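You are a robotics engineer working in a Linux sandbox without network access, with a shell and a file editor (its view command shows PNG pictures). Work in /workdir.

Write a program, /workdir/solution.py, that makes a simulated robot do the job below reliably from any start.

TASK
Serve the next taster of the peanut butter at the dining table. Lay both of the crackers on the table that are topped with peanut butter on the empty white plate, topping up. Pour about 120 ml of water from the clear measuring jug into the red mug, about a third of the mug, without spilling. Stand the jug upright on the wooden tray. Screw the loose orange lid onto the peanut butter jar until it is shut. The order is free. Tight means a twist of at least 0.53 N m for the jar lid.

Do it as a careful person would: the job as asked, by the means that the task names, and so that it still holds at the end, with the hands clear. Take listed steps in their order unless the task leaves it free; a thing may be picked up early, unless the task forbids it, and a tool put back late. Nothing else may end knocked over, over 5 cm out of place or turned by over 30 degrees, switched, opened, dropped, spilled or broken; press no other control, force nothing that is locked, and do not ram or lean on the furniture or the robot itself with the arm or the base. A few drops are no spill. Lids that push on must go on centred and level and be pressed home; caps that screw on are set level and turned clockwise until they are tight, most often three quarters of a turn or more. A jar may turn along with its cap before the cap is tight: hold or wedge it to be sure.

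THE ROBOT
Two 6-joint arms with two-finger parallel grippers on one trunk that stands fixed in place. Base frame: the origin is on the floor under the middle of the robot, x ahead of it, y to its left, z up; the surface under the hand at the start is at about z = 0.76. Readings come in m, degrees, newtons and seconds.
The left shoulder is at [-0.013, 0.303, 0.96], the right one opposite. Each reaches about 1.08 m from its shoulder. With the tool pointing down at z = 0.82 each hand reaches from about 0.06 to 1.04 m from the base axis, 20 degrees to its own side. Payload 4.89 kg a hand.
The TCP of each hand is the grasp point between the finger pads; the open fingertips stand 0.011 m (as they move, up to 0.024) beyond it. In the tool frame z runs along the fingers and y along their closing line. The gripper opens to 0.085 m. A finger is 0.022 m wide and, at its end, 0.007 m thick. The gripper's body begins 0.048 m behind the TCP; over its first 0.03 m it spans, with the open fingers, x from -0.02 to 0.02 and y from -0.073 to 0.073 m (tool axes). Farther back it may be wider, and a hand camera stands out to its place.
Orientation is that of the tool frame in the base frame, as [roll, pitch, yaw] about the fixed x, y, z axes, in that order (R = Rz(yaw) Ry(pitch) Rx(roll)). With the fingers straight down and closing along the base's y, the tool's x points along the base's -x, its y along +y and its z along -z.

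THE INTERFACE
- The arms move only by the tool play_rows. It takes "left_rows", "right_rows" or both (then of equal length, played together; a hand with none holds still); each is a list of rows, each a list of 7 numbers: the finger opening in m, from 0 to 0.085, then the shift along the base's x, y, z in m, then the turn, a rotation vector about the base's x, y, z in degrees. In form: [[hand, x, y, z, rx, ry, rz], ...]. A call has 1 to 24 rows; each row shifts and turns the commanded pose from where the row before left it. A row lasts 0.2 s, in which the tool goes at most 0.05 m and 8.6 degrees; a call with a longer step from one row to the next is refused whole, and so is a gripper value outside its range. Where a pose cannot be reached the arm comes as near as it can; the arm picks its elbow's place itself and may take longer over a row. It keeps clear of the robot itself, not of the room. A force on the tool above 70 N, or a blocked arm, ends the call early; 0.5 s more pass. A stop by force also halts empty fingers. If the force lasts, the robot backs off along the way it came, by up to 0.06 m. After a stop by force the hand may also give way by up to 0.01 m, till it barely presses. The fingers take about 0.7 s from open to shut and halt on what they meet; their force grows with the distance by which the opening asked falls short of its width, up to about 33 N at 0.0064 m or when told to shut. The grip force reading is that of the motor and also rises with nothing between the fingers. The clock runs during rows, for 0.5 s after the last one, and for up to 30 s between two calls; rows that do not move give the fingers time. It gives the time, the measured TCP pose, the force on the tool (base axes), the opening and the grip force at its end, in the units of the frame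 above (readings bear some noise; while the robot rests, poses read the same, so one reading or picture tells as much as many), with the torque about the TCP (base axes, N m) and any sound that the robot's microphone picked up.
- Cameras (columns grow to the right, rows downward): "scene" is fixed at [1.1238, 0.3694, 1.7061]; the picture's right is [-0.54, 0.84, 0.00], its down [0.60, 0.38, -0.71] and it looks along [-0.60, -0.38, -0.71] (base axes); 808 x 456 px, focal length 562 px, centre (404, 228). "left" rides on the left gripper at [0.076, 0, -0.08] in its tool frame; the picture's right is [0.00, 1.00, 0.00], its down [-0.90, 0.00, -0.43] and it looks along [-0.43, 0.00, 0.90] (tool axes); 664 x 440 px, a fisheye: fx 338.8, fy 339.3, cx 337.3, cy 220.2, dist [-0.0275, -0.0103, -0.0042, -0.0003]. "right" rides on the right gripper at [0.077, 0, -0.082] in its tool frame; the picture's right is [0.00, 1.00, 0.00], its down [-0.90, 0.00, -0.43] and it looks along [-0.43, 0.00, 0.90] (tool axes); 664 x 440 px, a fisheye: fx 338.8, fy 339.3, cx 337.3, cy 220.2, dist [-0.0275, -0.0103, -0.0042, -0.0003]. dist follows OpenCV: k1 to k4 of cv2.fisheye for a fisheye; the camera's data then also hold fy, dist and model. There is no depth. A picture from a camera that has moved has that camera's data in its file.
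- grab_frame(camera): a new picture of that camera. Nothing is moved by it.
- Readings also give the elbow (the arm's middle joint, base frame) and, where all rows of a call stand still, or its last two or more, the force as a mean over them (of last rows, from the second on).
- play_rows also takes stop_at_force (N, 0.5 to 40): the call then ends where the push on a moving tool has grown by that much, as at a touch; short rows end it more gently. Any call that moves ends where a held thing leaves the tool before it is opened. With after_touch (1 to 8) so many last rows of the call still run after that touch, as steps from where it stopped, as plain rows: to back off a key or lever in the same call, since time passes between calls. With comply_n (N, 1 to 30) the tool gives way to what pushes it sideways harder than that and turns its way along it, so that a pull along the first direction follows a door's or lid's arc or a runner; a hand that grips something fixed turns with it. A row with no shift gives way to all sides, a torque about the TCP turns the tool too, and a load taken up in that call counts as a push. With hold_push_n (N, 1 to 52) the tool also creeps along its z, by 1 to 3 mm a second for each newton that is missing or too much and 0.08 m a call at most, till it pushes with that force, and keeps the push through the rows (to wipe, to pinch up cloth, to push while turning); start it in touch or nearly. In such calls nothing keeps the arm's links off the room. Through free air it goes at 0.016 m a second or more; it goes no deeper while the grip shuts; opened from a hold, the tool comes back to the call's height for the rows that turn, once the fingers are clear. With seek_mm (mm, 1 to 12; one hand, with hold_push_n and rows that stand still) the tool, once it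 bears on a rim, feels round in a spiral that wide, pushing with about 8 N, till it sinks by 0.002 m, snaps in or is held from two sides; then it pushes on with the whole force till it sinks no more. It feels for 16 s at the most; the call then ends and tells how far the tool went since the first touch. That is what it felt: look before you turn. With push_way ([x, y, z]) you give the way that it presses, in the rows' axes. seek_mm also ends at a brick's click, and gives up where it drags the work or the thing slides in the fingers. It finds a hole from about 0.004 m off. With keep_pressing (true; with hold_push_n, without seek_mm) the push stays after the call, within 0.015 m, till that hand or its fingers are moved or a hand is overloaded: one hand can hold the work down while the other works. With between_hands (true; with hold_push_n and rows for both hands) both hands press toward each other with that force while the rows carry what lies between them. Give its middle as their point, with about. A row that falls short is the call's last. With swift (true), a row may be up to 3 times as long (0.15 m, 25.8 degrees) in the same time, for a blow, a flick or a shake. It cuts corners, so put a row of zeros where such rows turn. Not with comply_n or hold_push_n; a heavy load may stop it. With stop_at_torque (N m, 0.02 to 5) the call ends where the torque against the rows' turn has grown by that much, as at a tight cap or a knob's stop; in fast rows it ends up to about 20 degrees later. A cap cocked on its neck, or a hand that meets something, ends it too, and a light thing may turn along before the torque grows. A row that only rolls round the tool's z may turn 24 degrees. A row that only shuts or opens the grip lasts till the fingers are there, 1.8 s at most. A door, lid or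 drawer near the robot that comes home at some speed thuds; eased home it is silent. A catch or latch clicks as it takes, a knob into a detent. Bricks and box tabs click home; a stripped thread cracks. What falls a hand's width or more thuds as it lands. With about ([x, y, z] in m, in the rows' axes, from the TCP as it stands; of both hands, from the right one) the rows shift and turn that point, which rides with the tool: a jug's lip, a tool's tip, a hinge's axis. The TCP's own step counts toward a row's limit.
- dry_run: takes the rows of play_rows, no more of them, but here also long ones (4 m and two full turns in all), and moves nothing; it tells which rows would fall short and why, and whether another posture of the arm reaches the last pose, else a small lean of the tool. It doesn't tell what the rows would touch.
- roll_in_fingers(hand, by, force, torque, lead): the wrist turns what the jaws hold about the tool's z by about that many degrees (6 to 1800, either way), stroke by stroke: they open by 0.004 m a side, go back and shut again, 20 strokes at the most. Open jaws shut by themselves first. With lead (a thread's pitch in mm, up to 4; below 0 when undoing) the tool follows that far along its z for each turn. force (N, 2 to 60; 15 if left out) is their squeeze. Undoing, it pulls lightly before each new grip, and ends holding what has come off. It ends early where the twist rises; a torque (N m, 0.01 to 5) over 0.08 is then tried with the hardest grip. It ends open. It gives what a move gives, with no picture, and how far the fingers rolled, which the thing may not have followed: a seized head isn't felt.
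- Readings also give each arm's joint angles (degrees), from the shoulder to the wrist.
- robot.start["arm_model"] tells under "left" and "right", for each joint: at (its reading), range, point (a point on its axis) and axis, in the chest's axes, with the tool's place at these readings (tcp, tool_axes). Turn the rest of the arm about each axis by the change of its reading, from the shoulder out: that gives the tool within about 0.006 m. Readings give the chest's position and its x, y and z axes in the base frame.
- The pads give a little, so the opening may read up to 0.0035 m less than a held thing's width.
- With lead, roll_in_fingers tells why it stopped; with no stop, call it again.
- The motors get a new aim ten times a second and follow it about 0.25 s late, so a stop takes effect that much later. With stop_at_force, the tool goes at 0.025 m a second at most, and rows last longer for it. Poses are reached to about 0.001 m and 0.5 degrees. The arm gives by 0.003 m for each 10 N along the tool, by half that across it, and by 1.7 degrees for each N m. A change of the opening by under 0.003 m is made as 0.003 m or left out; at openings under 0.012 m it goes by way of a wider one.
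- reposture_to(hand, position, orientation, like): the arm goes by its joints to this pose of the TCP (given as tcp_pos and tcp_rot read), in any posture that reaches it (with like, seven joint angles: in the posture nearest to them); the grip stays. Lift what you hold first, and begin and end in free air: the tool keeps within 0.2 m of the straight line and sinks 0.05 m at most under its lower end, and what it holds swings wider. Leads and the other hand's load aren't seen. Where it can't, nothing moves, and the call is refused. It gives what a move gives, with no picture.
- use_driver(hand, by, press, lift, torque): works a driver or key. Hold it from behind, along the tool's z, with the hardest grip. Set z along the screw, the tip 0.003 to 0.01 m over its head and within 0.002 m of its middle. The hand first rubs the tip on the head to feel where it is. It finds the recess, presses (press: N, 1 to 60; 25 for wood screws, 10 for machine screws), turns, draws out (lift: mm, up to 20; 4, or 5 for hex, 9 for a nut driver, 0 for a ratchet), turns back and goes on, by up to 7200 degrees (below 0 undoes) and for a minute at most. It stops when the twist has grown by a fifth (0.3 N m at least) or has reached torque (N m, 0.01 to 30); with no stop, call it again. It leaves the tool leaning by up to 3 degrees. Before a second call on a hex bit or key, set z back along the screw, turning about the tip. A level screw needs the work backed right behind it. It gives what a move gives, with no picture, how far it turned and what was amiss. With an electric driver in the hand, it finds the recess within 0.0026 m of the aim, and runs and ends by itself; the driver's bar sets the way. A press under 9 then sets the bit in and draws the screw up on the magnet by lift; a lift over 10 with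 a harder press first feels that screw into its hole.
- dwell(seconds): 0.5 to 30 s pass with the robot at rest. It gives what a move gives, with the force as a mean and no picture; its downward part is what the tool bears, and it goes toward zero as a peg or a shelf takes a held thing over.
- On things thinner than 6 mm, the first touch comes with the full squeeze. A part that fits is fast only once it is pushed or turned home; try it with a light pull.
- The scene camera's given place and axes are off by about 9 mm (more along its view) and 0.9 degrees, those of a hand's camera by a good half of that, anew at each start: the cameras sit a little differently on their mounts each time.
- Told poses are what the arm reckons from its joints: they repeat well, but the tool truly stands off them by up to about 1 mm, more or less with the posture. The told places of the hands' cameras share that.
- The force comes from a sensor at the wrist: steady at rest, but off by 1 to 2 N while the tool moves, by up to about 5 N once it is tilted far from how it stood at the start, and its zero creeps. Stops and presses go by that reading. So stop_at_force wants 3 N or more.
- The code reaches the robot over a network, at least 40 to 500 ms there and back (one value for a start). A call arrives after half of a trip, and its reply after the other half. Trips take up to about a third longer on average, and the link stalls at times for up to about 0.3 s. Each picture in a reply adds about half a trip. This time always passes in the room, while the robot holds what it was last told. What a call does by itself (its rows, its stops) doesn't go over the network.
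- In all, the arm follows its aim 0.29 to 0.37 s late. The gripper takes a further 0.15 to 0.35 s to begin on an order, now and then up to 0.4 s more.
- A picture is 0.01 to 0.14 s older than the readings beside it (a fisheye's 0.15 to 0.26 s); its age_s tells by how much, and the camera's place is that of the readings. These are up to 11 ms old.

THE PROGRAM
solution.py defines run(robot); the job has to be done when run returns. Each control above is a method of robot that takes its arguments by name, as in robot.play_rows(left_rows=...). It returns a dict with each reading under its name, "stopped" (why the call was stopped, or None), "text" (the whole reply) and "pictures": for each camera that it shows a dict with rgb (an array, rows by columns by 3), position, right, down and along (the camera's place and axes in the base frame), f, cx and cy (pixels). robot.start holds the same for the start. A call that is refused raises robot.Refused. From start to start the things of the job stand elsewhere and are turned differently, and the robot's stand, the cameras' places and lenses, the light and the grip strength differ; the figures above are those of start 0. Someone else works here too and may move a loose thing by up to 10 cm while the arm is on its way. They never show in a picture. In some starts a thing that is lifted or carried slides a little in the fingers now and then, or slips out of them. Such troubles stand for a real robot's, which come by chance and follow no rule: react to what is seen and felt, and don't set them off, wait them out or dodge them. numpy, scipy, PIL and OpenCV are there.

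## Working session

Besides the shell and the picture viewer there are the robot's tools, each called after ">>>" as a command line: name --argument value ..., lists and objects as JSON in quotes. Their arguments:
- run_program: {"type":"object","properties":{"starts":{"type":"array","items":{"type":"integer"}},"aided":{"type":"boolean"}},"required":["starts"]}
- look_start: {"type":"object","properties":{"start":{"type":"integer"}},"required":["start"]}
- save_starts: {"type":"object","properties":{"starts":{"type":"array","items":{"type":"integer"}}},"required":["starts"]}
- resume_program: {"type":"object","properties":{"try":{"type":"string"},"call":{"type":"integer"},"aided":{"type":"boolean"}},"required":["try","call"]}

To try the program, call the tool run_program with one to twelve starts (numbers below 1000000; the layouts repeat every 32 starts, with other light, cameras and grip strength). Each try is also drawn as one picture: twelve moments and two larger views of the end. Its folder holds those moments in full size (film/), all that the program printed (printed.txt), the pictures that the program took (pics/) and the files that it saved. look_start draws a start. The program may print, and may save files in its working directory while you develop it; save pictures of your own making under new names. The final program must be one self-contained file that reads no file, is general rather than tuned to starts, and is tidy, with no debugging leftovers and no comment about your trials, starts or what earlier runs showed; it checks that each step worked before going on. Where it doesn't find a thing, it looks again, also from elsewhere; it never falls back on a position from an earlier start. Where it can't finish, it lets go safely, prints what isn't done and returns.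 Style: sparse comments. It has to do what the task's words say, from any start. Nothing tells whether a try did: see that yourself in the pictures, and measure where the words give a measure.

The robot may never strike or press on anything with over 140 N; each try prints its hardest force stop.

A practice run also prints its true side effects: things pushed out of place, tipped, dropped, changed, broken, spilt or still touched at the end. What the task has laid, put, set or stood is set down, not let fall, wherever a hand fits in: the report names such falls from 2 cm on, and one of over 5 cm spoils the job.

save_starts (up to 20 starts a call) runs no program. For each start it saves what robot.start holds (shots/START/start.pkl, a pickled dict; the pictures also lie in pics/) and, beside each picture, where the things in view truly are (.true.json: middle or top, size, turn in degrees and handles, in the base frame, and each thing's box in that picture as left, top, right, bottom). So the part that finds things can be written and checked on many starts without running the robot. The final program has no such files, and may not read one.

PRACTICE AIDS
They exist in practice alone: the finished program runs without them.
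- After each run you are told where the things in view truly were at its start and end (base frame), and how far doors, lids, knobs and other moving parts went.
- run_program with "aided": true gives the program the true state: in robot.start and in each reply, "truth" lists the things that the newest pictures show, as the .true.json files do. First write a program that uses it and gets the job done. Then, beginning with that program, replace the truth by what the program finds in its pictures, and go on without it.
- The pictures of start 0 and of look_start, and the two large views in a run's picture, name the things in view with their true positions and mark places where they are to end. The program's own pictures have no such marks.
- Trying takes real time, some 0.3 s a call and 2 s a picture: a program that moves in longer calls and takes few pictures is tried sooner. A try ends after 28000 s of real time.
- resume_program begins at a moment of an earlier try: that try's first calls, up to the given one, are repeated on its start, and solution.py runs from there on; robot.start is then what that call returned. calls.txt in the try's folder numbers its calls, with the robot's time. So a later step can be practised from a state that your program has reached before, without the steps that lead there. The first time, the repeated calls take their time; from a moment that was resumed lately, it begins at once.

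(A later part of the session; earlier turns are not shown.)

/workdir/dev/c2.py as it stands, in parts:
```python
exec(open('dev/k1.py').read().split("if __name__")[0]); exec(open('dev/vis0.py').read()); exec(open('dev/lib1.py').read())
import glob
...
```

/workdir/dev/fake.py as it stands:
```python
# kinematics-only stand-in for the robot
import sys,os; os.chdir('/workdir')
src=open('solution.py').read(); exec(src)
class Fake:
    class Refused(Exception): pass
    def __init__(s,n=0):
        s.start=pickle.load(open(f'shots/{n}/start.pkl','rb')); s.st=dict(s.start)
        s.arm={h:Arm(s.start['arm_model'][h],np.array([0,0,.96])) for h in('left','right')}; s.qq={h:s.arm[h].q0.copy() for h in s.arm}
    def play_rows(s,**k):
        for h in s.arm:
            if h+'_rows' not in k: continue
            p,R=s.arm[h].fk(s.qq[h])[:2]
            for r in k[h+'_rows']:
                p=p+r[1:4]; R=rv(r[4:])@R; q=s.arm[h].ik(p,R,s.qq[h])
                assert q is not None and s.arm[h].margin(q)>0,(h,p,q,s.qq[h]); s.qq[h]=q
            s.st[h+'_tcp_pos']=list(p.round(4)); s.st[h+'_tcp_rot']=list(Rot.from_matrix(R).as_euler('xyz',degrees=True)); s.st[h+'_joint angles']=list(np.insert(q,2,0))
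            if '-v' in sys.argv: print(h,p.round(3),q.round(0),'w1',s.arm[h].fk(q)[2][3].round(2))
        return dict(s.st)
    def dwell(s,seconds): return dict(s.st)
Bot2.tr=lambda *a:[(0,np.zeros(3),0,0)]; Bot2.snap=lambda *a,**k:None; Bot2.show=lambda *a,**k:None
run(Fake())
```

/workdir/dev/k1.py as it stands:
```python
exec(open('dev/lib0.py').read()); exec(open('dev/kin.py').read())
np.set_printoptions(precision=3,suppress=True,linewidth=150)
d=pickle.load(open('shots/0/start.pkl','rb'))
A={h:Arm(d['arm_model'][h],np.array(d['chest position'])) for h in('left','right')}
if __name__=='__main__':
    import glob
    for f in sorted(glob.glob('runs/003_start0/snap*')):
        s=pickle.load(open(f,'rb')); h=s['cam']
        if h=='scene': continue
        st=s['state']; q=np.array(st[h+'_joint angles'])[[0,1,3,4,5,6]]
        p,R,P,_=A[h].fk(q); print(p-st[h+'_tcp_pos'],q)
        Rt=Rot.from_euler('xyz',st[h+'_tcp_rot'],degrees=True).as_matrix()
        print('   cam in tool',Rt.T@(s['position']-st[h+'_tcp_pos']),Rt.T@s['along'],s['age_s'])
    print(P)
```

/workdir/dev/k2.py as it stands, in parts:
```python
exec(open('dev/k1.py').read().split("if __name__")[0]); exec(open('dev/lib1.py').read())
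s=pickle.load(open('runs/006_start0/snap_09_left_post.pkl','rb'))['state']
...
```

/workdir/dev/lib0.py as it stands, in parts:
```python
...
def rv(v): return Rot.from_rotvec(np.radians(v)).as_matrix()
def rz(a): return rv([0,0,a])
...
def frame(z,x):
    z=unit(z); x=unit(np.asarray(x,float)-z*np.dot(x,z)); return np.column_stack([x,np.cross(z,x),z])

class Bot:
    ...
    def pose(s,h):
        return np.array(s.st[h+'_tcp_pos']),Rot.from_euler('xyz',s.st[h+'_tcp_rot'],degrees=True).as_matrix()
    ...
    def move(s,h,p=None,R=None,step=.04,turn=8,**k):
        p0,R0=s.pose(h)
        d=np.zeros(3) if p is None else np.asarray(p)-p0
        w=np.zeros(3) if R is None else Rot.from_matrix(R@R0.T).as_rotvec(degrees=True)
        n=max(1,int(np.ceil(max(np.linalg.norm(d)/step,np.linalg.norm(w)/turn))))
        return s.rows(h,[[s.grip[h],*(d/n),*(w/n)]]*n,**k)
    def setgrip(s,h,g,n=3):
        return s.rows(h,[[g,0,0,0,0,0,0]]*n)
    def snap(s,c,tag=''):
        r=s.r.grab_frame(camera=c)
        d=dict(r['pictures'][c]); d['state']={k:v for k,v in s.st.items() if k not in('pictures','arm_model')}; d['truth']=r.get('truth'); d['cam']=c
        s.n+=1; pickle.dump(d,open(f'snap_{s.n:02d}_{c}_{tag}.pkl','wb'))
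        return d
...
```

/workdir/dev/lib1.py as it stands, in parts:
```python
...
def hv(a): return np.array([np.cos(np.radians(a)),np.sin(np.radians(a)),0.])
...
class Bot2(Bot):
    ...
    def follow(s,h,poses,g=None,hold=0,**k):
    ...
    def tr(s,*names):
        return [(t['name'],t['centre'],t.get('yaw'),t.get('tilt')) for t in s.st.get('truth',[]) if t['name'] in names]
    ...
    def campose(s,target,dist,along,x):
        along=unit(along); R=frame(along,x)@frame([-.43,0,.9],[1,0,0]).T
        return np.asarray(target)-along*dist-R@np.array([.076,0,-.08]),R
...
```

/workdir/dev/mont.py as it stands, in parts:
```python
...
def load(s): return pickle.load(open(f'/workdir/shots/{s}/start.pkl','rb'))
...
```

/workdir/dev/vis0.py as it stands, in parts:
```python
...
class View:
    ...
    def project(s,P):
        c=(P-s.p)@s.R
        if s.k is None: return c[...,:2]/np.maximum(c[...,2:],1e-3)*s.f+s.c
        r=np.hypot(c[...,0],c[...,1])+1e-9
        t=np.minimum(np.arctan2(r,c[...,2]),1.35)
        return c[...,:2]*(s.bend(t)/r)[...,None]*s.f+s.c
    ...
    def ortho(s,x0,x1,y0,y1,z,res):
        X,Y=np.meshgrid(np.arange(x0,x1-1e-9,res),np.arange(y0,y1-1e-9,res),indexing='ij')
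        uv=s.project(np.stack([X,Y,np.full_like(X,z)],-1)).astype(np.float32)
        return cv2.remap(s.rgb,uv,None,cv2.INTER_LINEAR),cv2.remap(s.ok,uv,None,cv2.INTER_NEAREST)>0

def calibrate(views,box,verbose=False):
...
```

View /workdir/out/a.png

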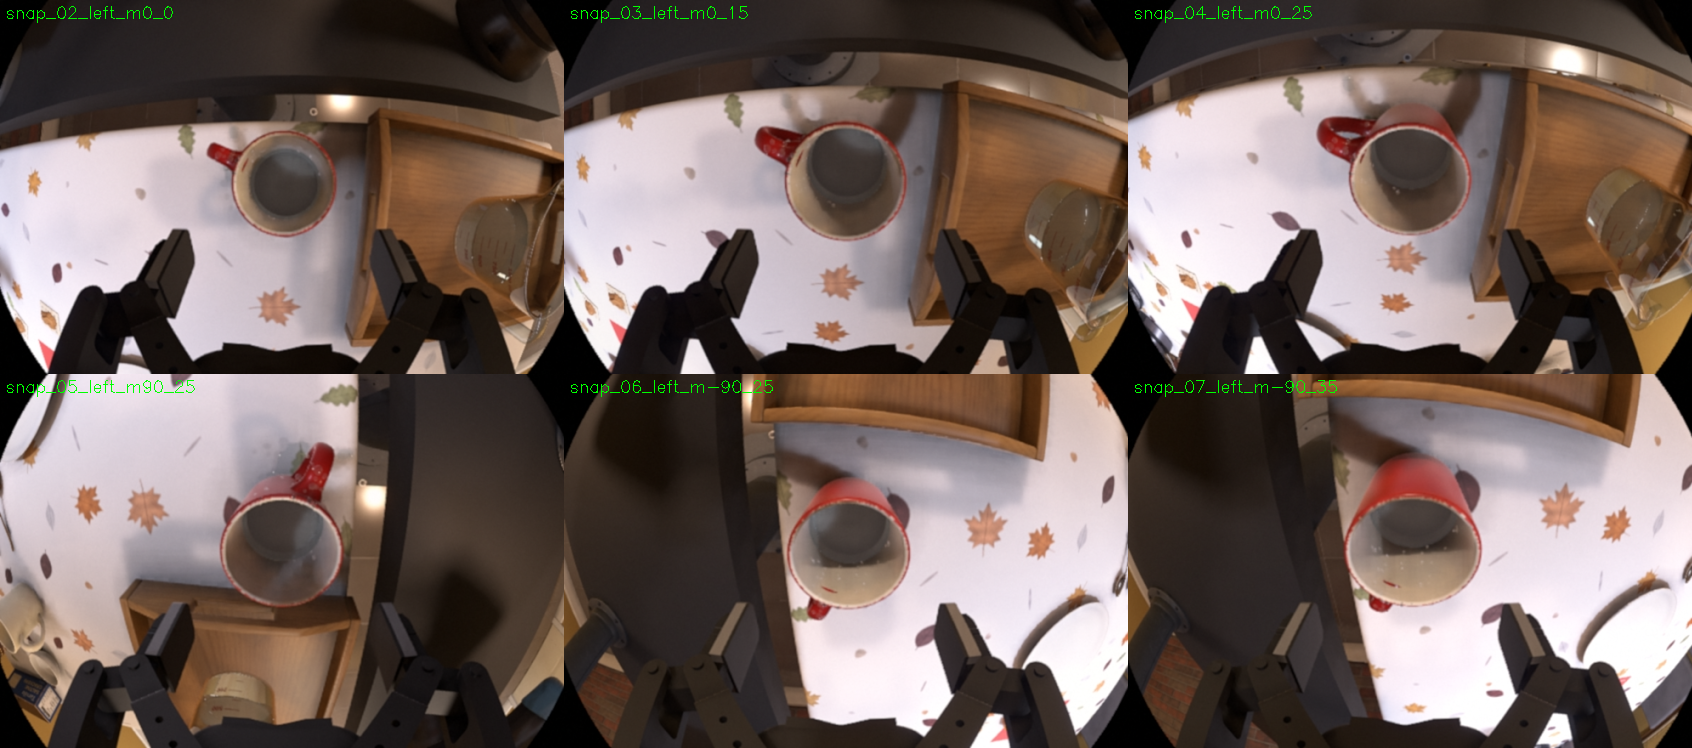

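```bash
cd /workdir; cat > dev/c3.py <<'EOF'
exec(open('dev/k1.py').read().split("if __name__")[0]); exec(open('dev/vis0.py').read()); exec(open('dev/lib1.py').read())
import glob
S=[pickle.load(open(f,'rb')) for f in sorted(glob.glob('runs/009_start0/snap*'))]
S0=[pickle.load(open(f,'rb')) for f in sorted(glob.glob('runs/003_start0/snap*left*'))]
fl=calibrate([View(s) for s in S[1:]+S0[:3]],(.18,.7,-.35,.3),True)
mug=np.array([.263,.11,.76])-.019*hv(-115)
ims=[]
for s in S[1:]+[S0[3]]:
    v=View(s,fl); az=np.degrees(np.arctan2(*(mug-v.p)[1::-1]))
    A_,H=np.meshgrid(np.arange(-100,100,.9)+az,np.arange(.1,-.005,-.0002))
    P=mug+np.stack([.035*np.cos(np.radians(A_)),.035*np.sin(np.radians(A_)),H],-1)
    im=cv2.remap(v.rgb,v.project(P).astype(np.float32),None,cv2.INTER_CUBIC)[:,:,::-1].copy()
    im=np.clip(im*1.6,0,255).astype(np.uint8)
    for h in range(0,100,10): cv2.putText(im,f'- {h}',(0,int((100-h)*5)+4),0,.4,(0,255,0))
    ims.append(im)
top=cv2.resize(View(S[1],fl).ortho(mug[0]-.05,mug[0]+.05,mug[1]-.05,mug[1]+.05,.855,.0002)[0][:,:,::-1],(525,525))
cv2.imwrite('out/a.png',np.hstack(ims[1:]+[top[:ims[0].shape[0]]]))
EOF
python3 dev/c3.py
```

```text
780 pairs, median 0.586 inl 0.55 [  3.82   0.54 -14.09  -0.81  -0.4    0.12] [0.045  0.06   0.0325 0.01   0.0075 0.005 ]
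746 pairs, median 0.422 inl 0.66 [  3.81   0.68 -14.15  -0.79  -0.4    0.13] [0.0475 0.0575 0.0325 0.01   0.0075 0.005 ]
```

View /workdir/out/a.png

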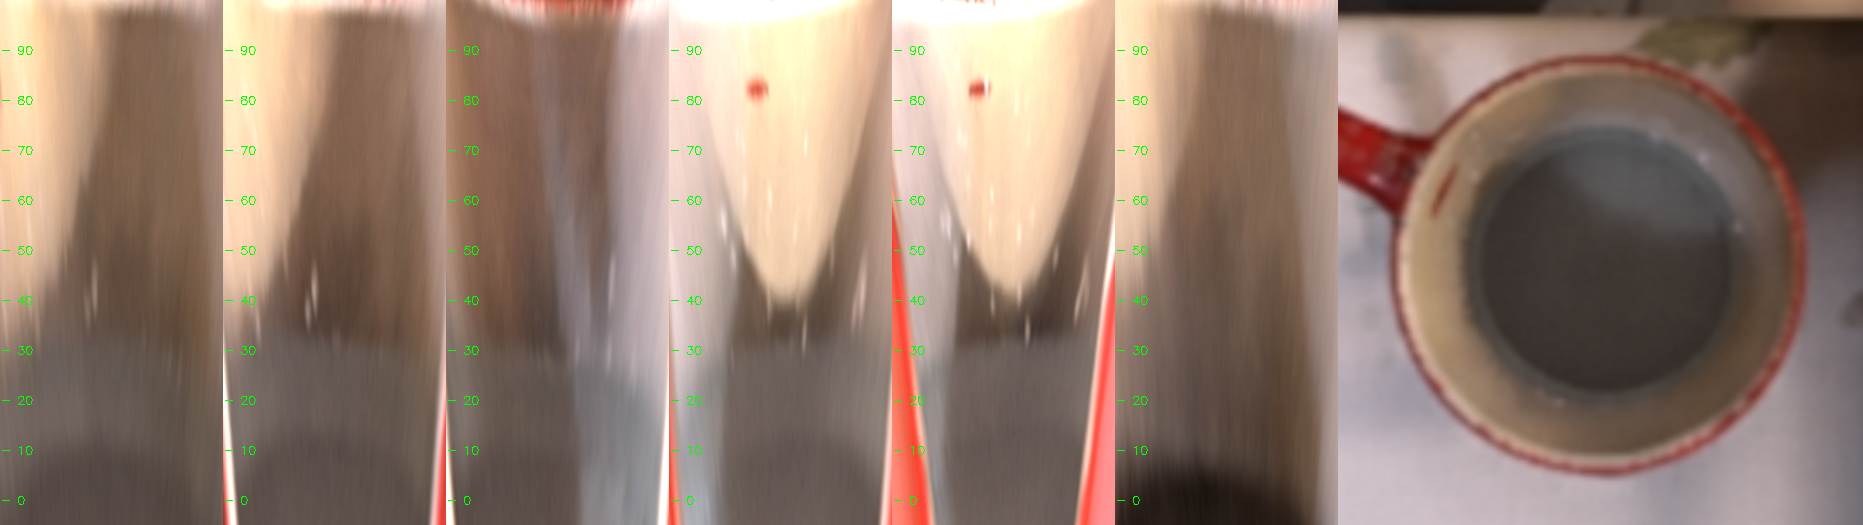

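```bash
cd /workdir; cat > dev/c4.py <<'EOF'
exec(open('dev/c3.py').read().split("ims=[]")[0])
from scipy.ndimage import gaussian_filter1d as g1
V=[View(s,fl) for s in S[1:]]
def ringscore(c,r,z,sig):
    tot=0
    for v in V:
        a=np.arange(0,360,4.); D=np.stack([np.cos(np.radians(a)),np.sin(np.radians(a)),0*a],-1)
        P=np.array([c[0],c[1],z])+r*D
        k=(.855-z)/(v.p[2]-z); vis=np.linalg.norm((P+(v.p-P)*k)[:,:2]-mug[:2],axis=1)<.034
        f=lambda d:cv2.remap(v.f32,v.project(P+d*D)[None].astype(np.float32),None,cv2.INTER_LINEAR)[0]
        tot+=np.clip((f(-.0008)-f(.0008))[vis],-.08,.08).sum()
    return tot
for v in V:
    l=np.log(cv2.GaussianBlur(v.rgb.astype(np.float32),(0,0),.8)+5); v.f32=l[...,2]-l[...,0]
from scipy.optimize import minimize
for z0 in(.79,.797,.803):
    r=minimize(lambda x:-ringscore(x[:2]/1e3,x[2]/1e3,x[3]/1e3,0),np.r_[mug[:2],.034,z0]*1e3,method='Nelder-Mead',options=dict(initial_simplex=np.r_[mug[:2],.034,z0]*1e3+np.vstack([np.zeros(4),np.eye(4)])))
    print(r.x,r.fun,mug)
ax=np.array([.351,.377,.7685])-.0135*hv(6)
ims=[]
for s in S[:4]:
    v=View(s,fl); az=np.degrees(np.arctan2(*(v.p-ax)[1::-1]))
    A_,H=np.meshgrid(np.arange(-100,100,.5)+az,np.arange(.1,-.005,-.0002))
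    r=.0485+H*.065
    P=ax+np.stack([r*np.cos(np.radians(A_)),r*np.sin(np.radians(A_)),H],-1)
    im=cv2.remap(v.rgb,v.project(P).astype(np.float32),None,cv2.INTER_CUBIC)[:,:,::-1].copy()
    im=np.clip(im*1.6,0,255).astype(np.uint8)
    for h in range(0,100,10): cv2.putText(im,f'- {h}',(0,int((100-h)*5)+4),0,.4,(0,255,0))
    ims.append(im)
cv2.imwrite('out/a.png',np.hstack(ims))
EOF
python3 dev/c4.py
```

```text
780 pairs, median 0.586 inl 0.55 [  3.82   0.54 -14.09  -0.81  -0.4    0.12] [0.045  0.06   0.0325 0.01   0.0075 0.005 ]
746 pairs, median 0.422 inl 0.66 [  3.81   0.68 -14.15  -0.79  -0.4    0.13] [0.0475 0.0575 0.0325 0.01   0.0075 0.005 ]
[271.8614 126.531   33.9757 792.6584] -21.667217254638672 [0.271  0.1272 0.76  ]
[271.8359 126.6318  33.4373 794.8053] -21.94388771057129 [0.271  0.1272 0.76  ]
[271.8338 126.6664  33.4561 794.6404] -21.9648380279541 [0.271  0.1272 0.76  ]
```

View /workdir/out/a.png

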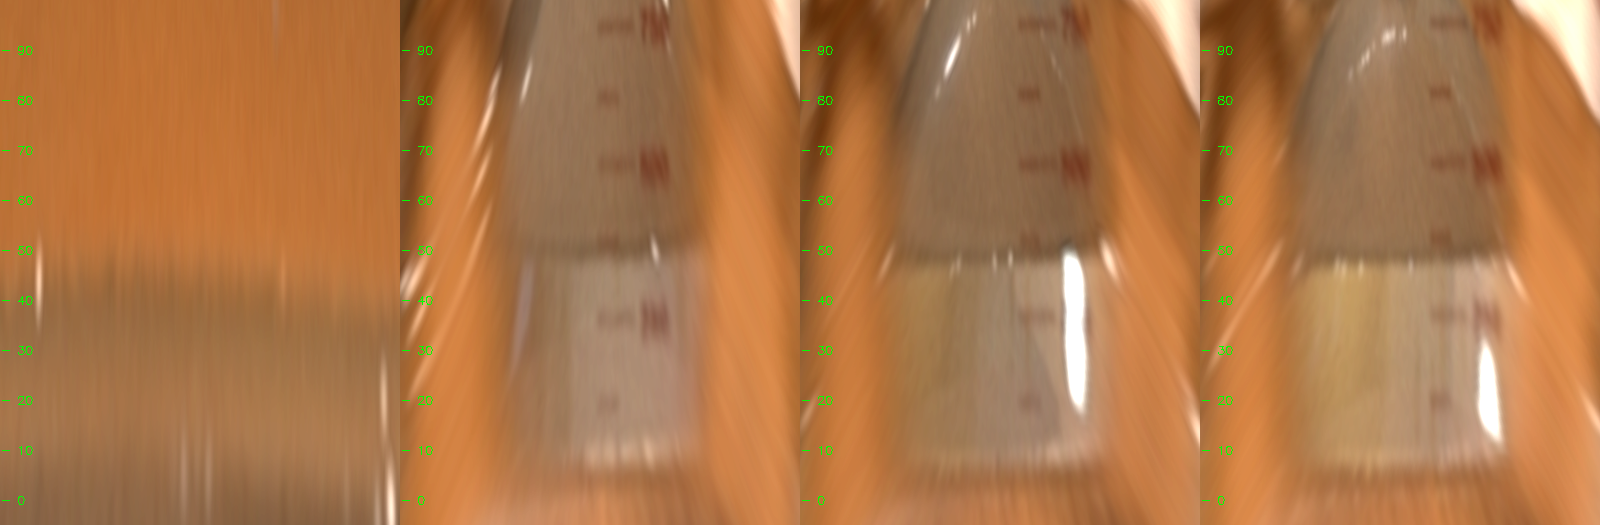

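```bash
cd /workdir; cat > dev/c5.py <<'EOF'
exec(open('dev/c3.py').read().split("ims=[]")[0])
from scipy.optimize import minimize
def fit(V,c,z0s,r0,tag):
    for v in V:
        l=np.log(cv2.GaussianBlur(v.rgb.astype(np.float32),(0,0),.7)+5); v.f32=l[...,0]
    a=np.arange(0,360,3.); D=np.stack([np.cos(np.radians(a)),np.sin(np.radians(a)),0*a],-1)
    def score(x):
        tot=0
        for v in V:
            P=np.array([x[0],x[1],x[3]])/1e3+x[2]/1e3*D
            f=lambda d:cv2.remap(v.f32,v.project(P+d*D)[None].astype(np.float32),None,cv2.INTER_LINEAR)[0]
            tot+=np.clip(np.abs(f(.001)-f(-.001)),0,.2).sum()
        return -tot
    best=None
    for z0 in z0s:
        x=np.r_[c[:2],r0,z0]*1e3
        r=minimize(score,x,method='Nelder-Mead',options=dict(initial_simplex=x+np.vstack([np.zeros(4),np.eye(4)])))
        print(tag,r.x,r.fun)
        if best is None or r.fun<best.fun: best=r
    x=best.x/1e3; ims=[]
    for v in V:
        im=v.ortho(x[0]-.08,x[0]+.08,x[1]-.08,x[1]+.08,x[3],.0004)[0][:,:,::-1].copy()
        for d in D[::3]: cv2.circle(im,(int(round(200+d[1]*x[2]/.0004)),int(round(200+d[0]*x[2]/.0004))),1,(0,255,0),-1)
        ims.append(im[:400,:400])
    return np.hstack(ims)
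a=fit([View(s,fl) for s in (S0[0],S0[1],S0[3],S0[4])],np.array([.404,-.119,0])-.0135*hv(58),(.812,.816,.82),.05,'before')
b=fit([View(s,fl) for s in S[:4]],np.array([.351,.377,.7685])-.0135*hv(6),(.808,.812,.816),.05,'after')
cv2.imwrite('out/a.png',np.vstack([a,b]))
EOF
python3 dev/c5.py
```

```text
780 pairs, median 0.586 inl 0.55 [  3.82   0.54 -14.09  -0.81  -0.4    0.12] [0.045  0.06   0.0325 0.01   0.0075 0.005 ]
746 pairs, median 0.422 inl 0.66 [  3.81   0.68 -14.15  -0.79  -0.4    0.13] [0.0475 0.0575 0.0325 0.01   0.0075 0.005 ]
before [ 396.7812 -130.268    51.559   815.9862] -74.02044677734375
before [ 396.7569 -130.1953   51.5375  816.0125] -74.03168487548828
before [ 396.7817 -130.1809   51.5434  815.9781] -74.05104064941406
after [337.1037 376.4242  51.3301 808.5785] -29.66594696044922
after [337.1879 376.3954  50.5333 814.4632] -51.092132568359375
after [337.2716 376.364   50.5783 814.3808] -51.079345703125
```

View /workdir/out/a.png

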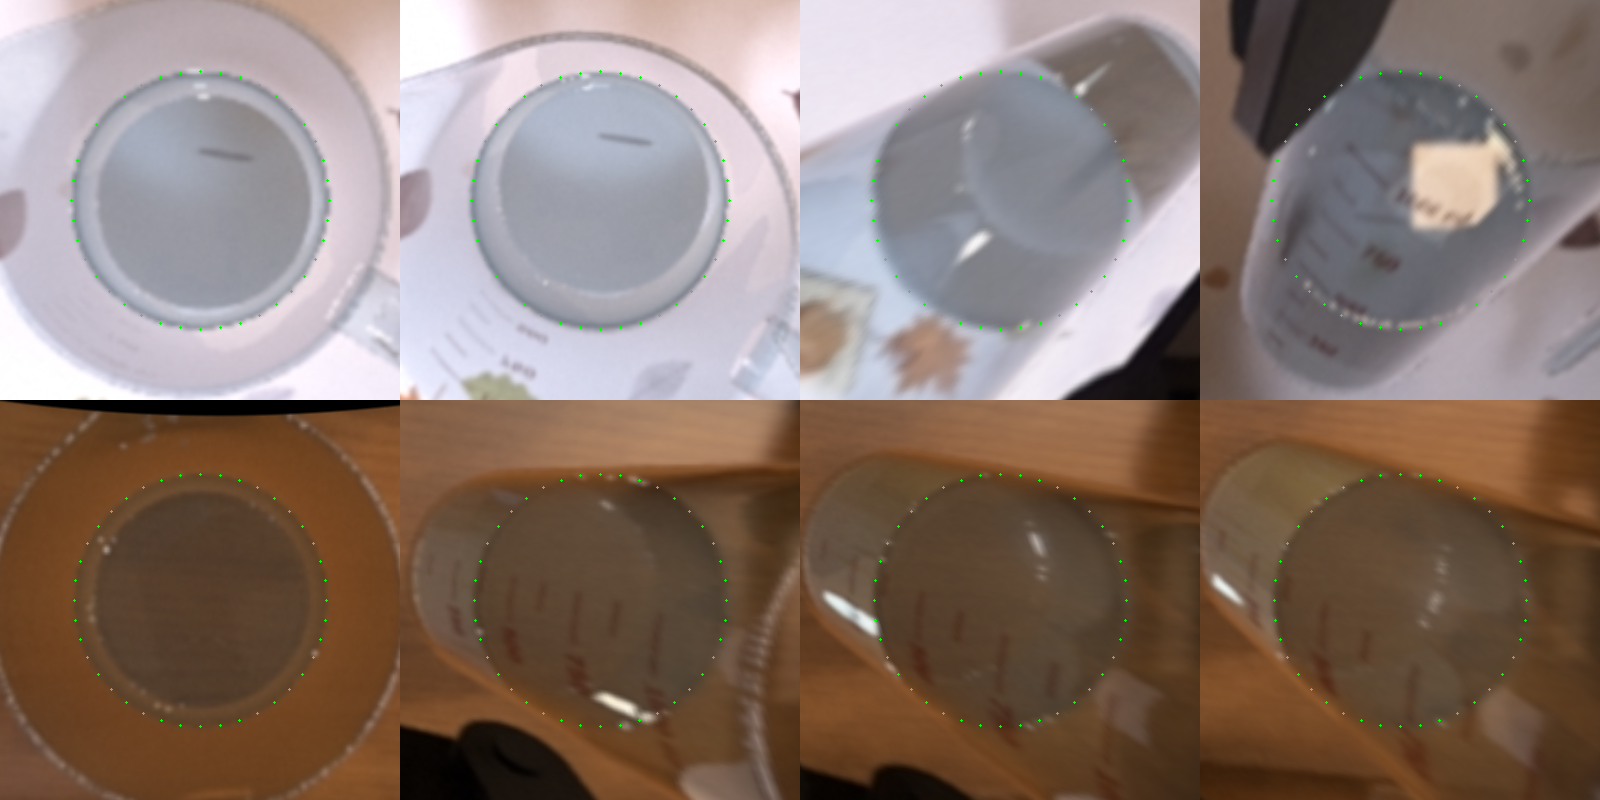

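```bash
cd /workdir; python3 - <<'EOF'
import numpy as np
z=np.arange(3.75,145,.5)[:,None]; r=47.6+z*.068
def V(th,lip=72,lz=145):
    x0=(z-lz)/np.tan(np.radians(th))+lip
    u=np.clip(x0/r,-1,1); return (r*r*(np.arccos(u)-u*np.sqrt(1-u*u))).sum()*.5/1e3
for h in(36,45.9,56,66,94,121): print(h,(np.pi*r*r*(z<h)).sum()*.5/1e3)
for th in range(46,72,2): print(th,round(V(th)),round(V(th,lip=58)),round(V(th,lz=143)))
EOF
```

```text
36 244.61786646344225
45.9 324.3825577659926
56 406.3146363535287
66 490.4431556749109
94 737.9353774355419
121 993.7097160559613
46 545 673 528
48 501 637 484
50 454 598 437
52 406 557 390
54 358 512 343
56 312 466 299
58 268 421 256
60 227 377 216
62 189 334 179
64 153 292 145
66 121 253 114
68 92 216 86
70 66 180 62
```

```bash
cd /workdir; python3 - <<'EOF'
import pickle,glob
for r in('004','005','006','009'):
    for f in sorted(glob.glob(f'runs/{r}_start0/snap*')):
        s=pickle.load(open(f,'rb'))['state']
        print(r,s['clock'],'L',s.get('left_mean force'),s['left_tcp_rot'],'R',s.get('right_mean force'),s['right_tcp_rot'])
EOF
```

```text
004 5.7 L [0.09, -0.15, 0.27] [179.9, 0.1, -180.0] R [-0.31, -0.34, 0.79] [-180.0, 0.0, 180.0]
004 10.1 L [0.24, 0.14, 0.18] [179.9, 0.1, -180.0] R [-0.21, -0.43, 0.95] [-179.9, 0.0, -90.1]
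004 16.7 L [0.14, 0.16, 0.2] [179.9, 0.1, -180.0] R [0.47, -0.04, 0.72] [-180.0, 0.1, 90.1]
004 26.0 L [-0.22, 0.02, 0.07] [179.9, 0.1, -180.0] R [-0.28, -0.51, 0.28] [179.8, -0.1, -19.8]
004 46.5 L [-0.11, 0.0, 0.35] [179.9, 0.1, -180.0] R [0.4, -0.43, 3.09] [-179.9, -0.1, 148.9]
004 49.6 L [-0.24, -0.06, 0.28] [179.9, 0.1, -180.0] R [-0.01, -0.2, 0.41] [-179.9, -0.1, 148.9]
004 60.3 L [-0.61, 0.03, 0.25] [179.9, 0.1, -180.0] R [0.25, -0.6, 0.78] [-179.8, 0.1, 179.9]
004 76.0 L [-0.36, -0.03, 0.31] [179.9, 0.1, -180.0] R [-0.06, -0.65, 0.74] [179.9, 0.0, 165.0]
004 79.1 L [-0.21, 0.1, 0.29] [179.9, 0.1, -180.0] R [0.13, -0.14, 0.27] [179.9, 0.0, 165.0]
004 88.8 L [-0.36, 0.05, 0.28] [179.9, 0.1, -180.0] R [0.17, -0.47, 0.75] [179.9, 0.1, -180.0]
004 97.9 L [-0.21, -0.01, 0.4] [179.9, 0.1, -180.0] R [-0.83, -0.04, 1.84] [-179.8, 49.6, -31.7]
005 30.1 L [-2.17, -0.9, 3.01] [-179.9, -0.2, 148.0] R [0.46, -0.6, 0.5] [-180.0, 0.0, 180.0]
005 41.0 L [-0.18, 0.13, -5.59] [180.0, -0.1, 148.1] R [0.43, -0.55, 0.52] [-180.0, 0.0, 180.0]
005 65.6 L [-0.18, 0.13, -5.05] [179.9, 0.2, -8.3] R [-0.08, -0.27, 2.27] [179.9, 23.6, -8.1]
005 78.5 L [0.83, -0.92, -5.03] [138.4, -0.2, -7.6] R [0.06, -0.27, 2.33] [179.9, 23.6, -8.1]
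005 85.3 L [1.01, -1.11, -4.82] [133.9, 0.1, -8.1] R [0.04, -0.29, 2.33] [179.9, 23.6, -8.1]
005 91.5 L [0.97, -0.86, -4.84] [131.9, 0.2, -8.2] R [0.05, -0.28, 2.31] [179.9, 23.6, -8.1]
005 97.7 L [1.22, -1.13, -4.7] [130.1, -0.1, -7.7] R [0.03, -0.29, 2.36] [179.9, 23.6, -8.1]
005 103.8 L [0.89, -0.9, -4.94] [128.0, 0.1, -8.1] R [0.02, -0.34, 2.33] [179.9, 23.6, -8.1]
005 110.0 L [0.95, -0.76, -4.39] [125.8, -0.2, -8.1] R [0.15, -0.37, 2.03] [179.9, 23.6, -8.1]
005 116.1 L [1.04, -0.95, -4.25] [124.0, 0.0, -8.2] R [0.12, -0.32, 2.03] [179.9, 23.6, -8.1]
005 122.5 L [1.13, -0.92, -3.55] [122.1, 0.2, -7.7] R [0.09, -0.31, 2.04] [179.9, 23.6, -8.1]
005 145.6 L [-0.07, 0.36, -3.77] [-179.7, -0.1, -8.0] R [-0.23, -0.01, 1.91] [179.9, 23.6, -8.1]
006 52.0 L [-0.04, 0.04, -5.19] [-176.4, 0.0, -8.0] R [0.38, -0.62, 0.84] [180.0, -5.6, -7.8]
006 54.2 L [-0.06, 0.03, -5.17] [-176.4, 0.0, -8.0] R [0.29, -0.28, 0.54] [180.0, -5.6, -7.8]
006 55.5 L [-0.06, 0.04, -5.15] [-176.4, 0.0, -8.0] R [0.32, -0.28, 0.52] [180.0, -5.6, -7.8]
006 116.1 L [-0.15, 0.04, -4.87] [-176.5, -0.1, -7.7] R [0.15, -0.34, 0.2] [180.0, -5.5, -8.4]
006 118.4 L [-0.2, 0.0, -4.87] [-176.5, -0.1, -7.7] R [0.14, -0.36, 0.22] [180.0, -5.5, -8.4]
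006 119.7 L [-0.11, -0.01, -4.84] [-176.5, -0.1, -7.7] R [0.14, -0.34, 0.22] [180.0, -5.5, -8.4]
006 183.9 L [-0.56, 0.07, -3.68] [-176.7, -0.3, -7.9] R [0.08, 0.0, 0.52] [-180.0, -5.5, -7.9]
006 186.2 L [-0.58, 0.11, -3.65] [-176.7, -0.3, -7.9] R [0.07, -0.04, 0.48] [-180.0, -5.5, -7.9]
006 187.4 L [-0.61, 0.08, -3.67] [-176.7, -0.3, -7.9] R [0.07, -0.04, 0.5] [-180.0, -5.5, -7.9]
009 218.5 L [-0.33, -0.03, 0.17] [-179.9, 0.0, 179.9] R [-0.28, 0.04, 0.77] [179.6, -0.6, -179.9]
009 223.1 L [-0.97, 0.22, 0.71] [-179.6, -25.7, -180.0] R [0.08, -0.1, 0.8] [179.6, -0.7, -179.9]
009 228.0 L [-0.58, 0.19, 0.82] [-180.0, -10.3, 179.9] R [-0.37, -0.36, 0.81] [179.6, -0.7, -179.9]
009 233.1 L [-0.55, -0.09, 0.71] [179.9, -0.4, 179.9] R [-0.18, 0.02, 1.15] [179.6, -0.7, -179.9]
009 240.2 L [-0.37, 0.14, 1.21] [179.9, -0.7, -90.1] R [-0.25, -0.37, 0.71] [179.6, -0.7, -179.9]
009 249.5 L [-0.04, -0.15, 1.06] [179.9, -0.6, 89.8] R [0.21, -0.57, 0.58] [179.6, -0.7, -179.9]
009 254.5 L [0.01, -0.23, 1.19] [-180.0, 9.5, 89.8] R [0.59, -0.12, 0.67] [179.6, -0.7, -179.9]
```

```bash
cd /workdir
cat > dev/e6.py <<'EOF'
def run(robot):
    b=Bot2(robot); L='left'
    def F(sec=1):
        b.st=robot.dwell(seconds=sec); return b.st['left_mean force'][2]
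    hd=58; ax=np.array([.404,-.119,.76])-.0135*hv(hd); mug=np.array([.263,.11,.76])-.019*hv(-115)
    b.move('right',[.6,-.45,1.1])
    def views(tag):
        for nm,c,z,d,lst in(('jug',ax,.145,.22,((0,0),(0,30),(70,25),(-90,30))),('mug',mug,.095,.17,((0,0),(0,20),(90,20),(-90,20)))):
            for a,pitch in lst:
                al=hv(a)*np.sin(np.radians(pitch))-Z*np.cos(np.radians(pitch))
                pc,Rc=b.campose(c+z*Z,d,al,-hv(a))
                b.move(L,[*pc[:2],1.03],Rc,g=.085); b.move(L,pc,Rc); b.snap(L,f'{tag}_{nm}{a}_{pitch}'); b.move(L,[*pc[:2],1.03])
    views('dry')
    G=ax+.0775*hv(hd)+.118*Z
    R=frame(-Z-np.tan(np.radians(3.5))*hv(hd),hv(hd+90))
    b.move(L,G+.1*Z,R,g=.07)
    b.move(L,G,step=.02,hold=2)
    def cycles(n):
        out=[]
        for i in range(n):
            e=F(); b.setgrip(L,0,5); p,_=b.pose(L); b.move(L,p+.02*Z,step=.005); w=F()
            b.move(L,p-.003*Z,step=.004,stop_at_force=6); b.setgrip(L,.07,4); b.move(L,G); out.append(round((e+F())/2-w,2))
        print('weights',out,np.mean(out),b.tr('measuring jug'))
    cycles(4)
    b.setgrip(L,0,5); b.move(L,G+.04*Z,step=.006)
    Rj=rz(hd+180); lip=ax+Rj@[.073,0,.145]
    Rtj=Rj.T@R; off=Rj.T@(G-lip)
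    def tool(lipw,az,th):
        J=rz(az)@rv([0,th,0]); return lipw+J@off,J@Rtj
    az=82
    def at(th):
        k=np.clip(th/48,0,1)
        return tool(mug-hv(az)*(.0+.08*(1-k))+Z*(.185-.06*k),az,th)
    p,Rr=at(0)
    via=[*((G[:2]+p[:2])/2+[.03,-.05]),p[2]]
    b.move(L,via,step=.015); b.move(L,p,Rr,step=.015,turn=5)
    def tilt(a,c,rate):
        n=int(np.ceil(abs(c-a)/rate)); b.follow(L,[at(a+(c-a)*i/n) for i in range(1,n+1)])
    tilt(0,48,3); print('48',F(),F())
    tilt(48,59,3); t0=b.st['clock']
    for i in range(14):
        f=F(.5); print(round(b.st['clock']-t0,1),f,end=' | ')
    print(b.tr('measuring jug'))
    tilt(59,48,4); print('48',F(),F()); tilt(48,0,3)
    b.move(L,via,R,step=.015,turn=5); b.move(L,G+.04*Z,step=.015); b.move(L,G-.003*Z,step=.004,stop_at_force=6); b.setgrip(L,.07,4); b.move(L,G)
    cycles(4)
    b.move(L,G+.15*Z)
    views('wet')
EOF
cat dev/lib0.py dev/kin.py dev/lib1.py dev/e6.py > solution.py; sed -i "s/def dwell(s,seconds): return dict(s.st)/def dwell(s,seconds): return {**s.st,'left_mean force':[0,0,0],'right_mean force':[0,0,0]}/" dev/fake.py; python3 dev/fake.py | tail -3 | cut -c1-100
```

```text
0.0 0 | 0.0 0 | 0.0 0 | 0.0 0 | 0.0 0 | 0.0 0 | 0.0 0 | 0.0 0 | 0.0 0 | 0.0 0 | 0.0 0 | 0.0 0 | 0.0 
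48 0 0
weights [0.0, 0.0, 0.0, 0.0] 0.0 [(0, array([0., 0., 0.]), 0, 0)]
```

>>> run_program --starts '[0]' --aided true

```text
start 0: the program ran to its end; ended at 289 s after 181 calls; force stops 0; side effects: none; picture: runs/010_start0/film.png
truly, at the start (base frame, m): topped cracker middle [0.564, -0.432, 0.762], turned -31.0 degrees; snack plate middle [0.62, -0.08, 0.77], turned -180.0 degrees; topped cracker middle [0.503, -0.284, 0.762], turned 75.0 degrees; measuring jug middle [0.404, -0.119, 0.832], turned 58.0 degrees; mug middle [0.263, 0.11, 0.807], turned -115.0 degrees; wooden tray middle [0.335, 0.376, 0.791], turned -95.0 degrees; peanut butter jar middle [0.778, -0.453, 0.808], turned 126.0 degrees; mini pumpkin middle [0.39, -0.728, 0.957], turned -160.0 degrees; pine cone middle [0.629, -0.709, 0.943], turned -160.0 degrees; silk flower bunch middle [0.374, -0.855, 1.049], turned 180.0 degrees; pepper shaker cap middle [0.603, -0.682, 0.864], turned -180.0 degrees; frozen button middle [0.443, -0.674, 0.837], slid to -0.0 (shut 0.0, open 0.002); painted pumpkin middle [0.592, -0.818, 0.983], turned 180.0 degrees; reheat button middle [0.443, -0.674, 0.813], slid to -0.0 (shut 0.0, open 0.002); salt shaker cap middle [0.663, -0.682, 0.864], turned -180.0 degrees; brew button middle [0.82, -0.662, 1.02], slid to -0.0 (shut 0.0, open 0.002)
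truly, at the end (base frame, m): topped cracker middle [0.564, -0.432, 0.762], turned -31.0 degrees; snack plate middle [0.62, -0.08, 0.77], turned -180.0 degrees; topped cracker middle [0.503, -0.284, 0.762], turned 75.0 degrees; measuring jug middle [0.403, -0.119, 0.832], turned 61.0 degrees; mug middle [0.263, 0.11, 0.807], turned -115.0 degrees; wooden tray middle [0.335, 0.376, 0.791], turned -95.0 degrees; peanut butter jar middle [0.778, -0.453, 0.808], turned 126.0 degrees; pine cone middle [0.629, -0.709, 0.943], turned -160.0 degrees; brew button middle [0.82, -0.662, 1.02], slid to -0.0 (shut 0.0, open 0.002); pepper shaker cap middle [0.603, -0.682, 0.864], turned -180.0 degrees; peanut butter dollop middle [0.565, -0.432, 0.769]; salt shaker cap middle [0.663, -0.682, 0.864], turned -180.0 degrees; tasting card middle [0.67, -0.318, 0.76], its own corners [[0.766, -0.271, 0.76], [0.597, -0.24, 0.76], [0.574, -0.364, 0.76], [0.743, -0.395, 0.76]], 100% lying open; pepper shaker middle [0.603, -0.682, 0.826], turned 180.0 degrees; vinegar cruet cap middle [0.605, -0.742, 0.864], turned 180.0 degrees; salt shaker middle [0.663, -0.682, 0.826], turned 180.0 degrees
truly, parts that move: frozen button slides from 0 (shut) to 2 (open) mm: -0 at the start, -0 to -0 on the way, -0 at the end; reheat button slides from 0 (shut) to 2 (open) mm: -0 at the start, -0 to -0 on the way, -0 at the end; brew button slides from 0 (shut) to 2 (open) mm: -0 at the start, -0 to -0 on the way, -0 at the end
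STOP stopped in row 6 (left hand): the force on the tool changed by as much as was asked; the c
STOP stopped in row 6 (left hand): the force on the tool changed by as much as was asked; the c
STOP stopped in row 6 (left hand): the force on the tool changed by as much as was asked; the c
STOP stopped in row 6 (left hand): the force on the tool changed by as much as was asked; the c
weights [6.47, 5.86, 6.23, 6.31] 6.2175 [('measuring jug', [0.404, -0.118, 0.832], 58.0, 0)]
48 -4.54 -4.49
1.1 -4.6 | 2.2 -4.4 | 3.3 -4.29 | 4.4 -4.25 | 5.6 -4.15 | 6.7 -4.08 | 7.8 -4.09 | 8.9 -4.06 | 10.0 -4.14 | 11.1 -4.12 | 12.3 -4.05 | 13.4 -4.07 | 14.5 -4.05 | 15.6 -4.02 | [('measuring jug', [0.256, 0.021, 0.924], -98.0, 59)]
48 -3.62 -3.59
STOP stopped in row 11 (left hand): the force on the tool changed by as much as was asked; the 
STOP stopped in row 6 (left hand): the force on the tool changed by as much as was asked; the c
STOP stopped in row 6 (left hand): the force on the tool changed by as much as was asked; the c
STOP stopped in row 6 (left hand): the force on the tool changed by as much as was asked; the c
STOP stopped in row 6 (left hand): the force on the tool changed by as much as was asked; the c
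weights [5.16, 5.41, 4.8, 5.16] 5.1325 [('measuring jug', [0.403, -0.119, 0.832], 61.0, 0)]
```

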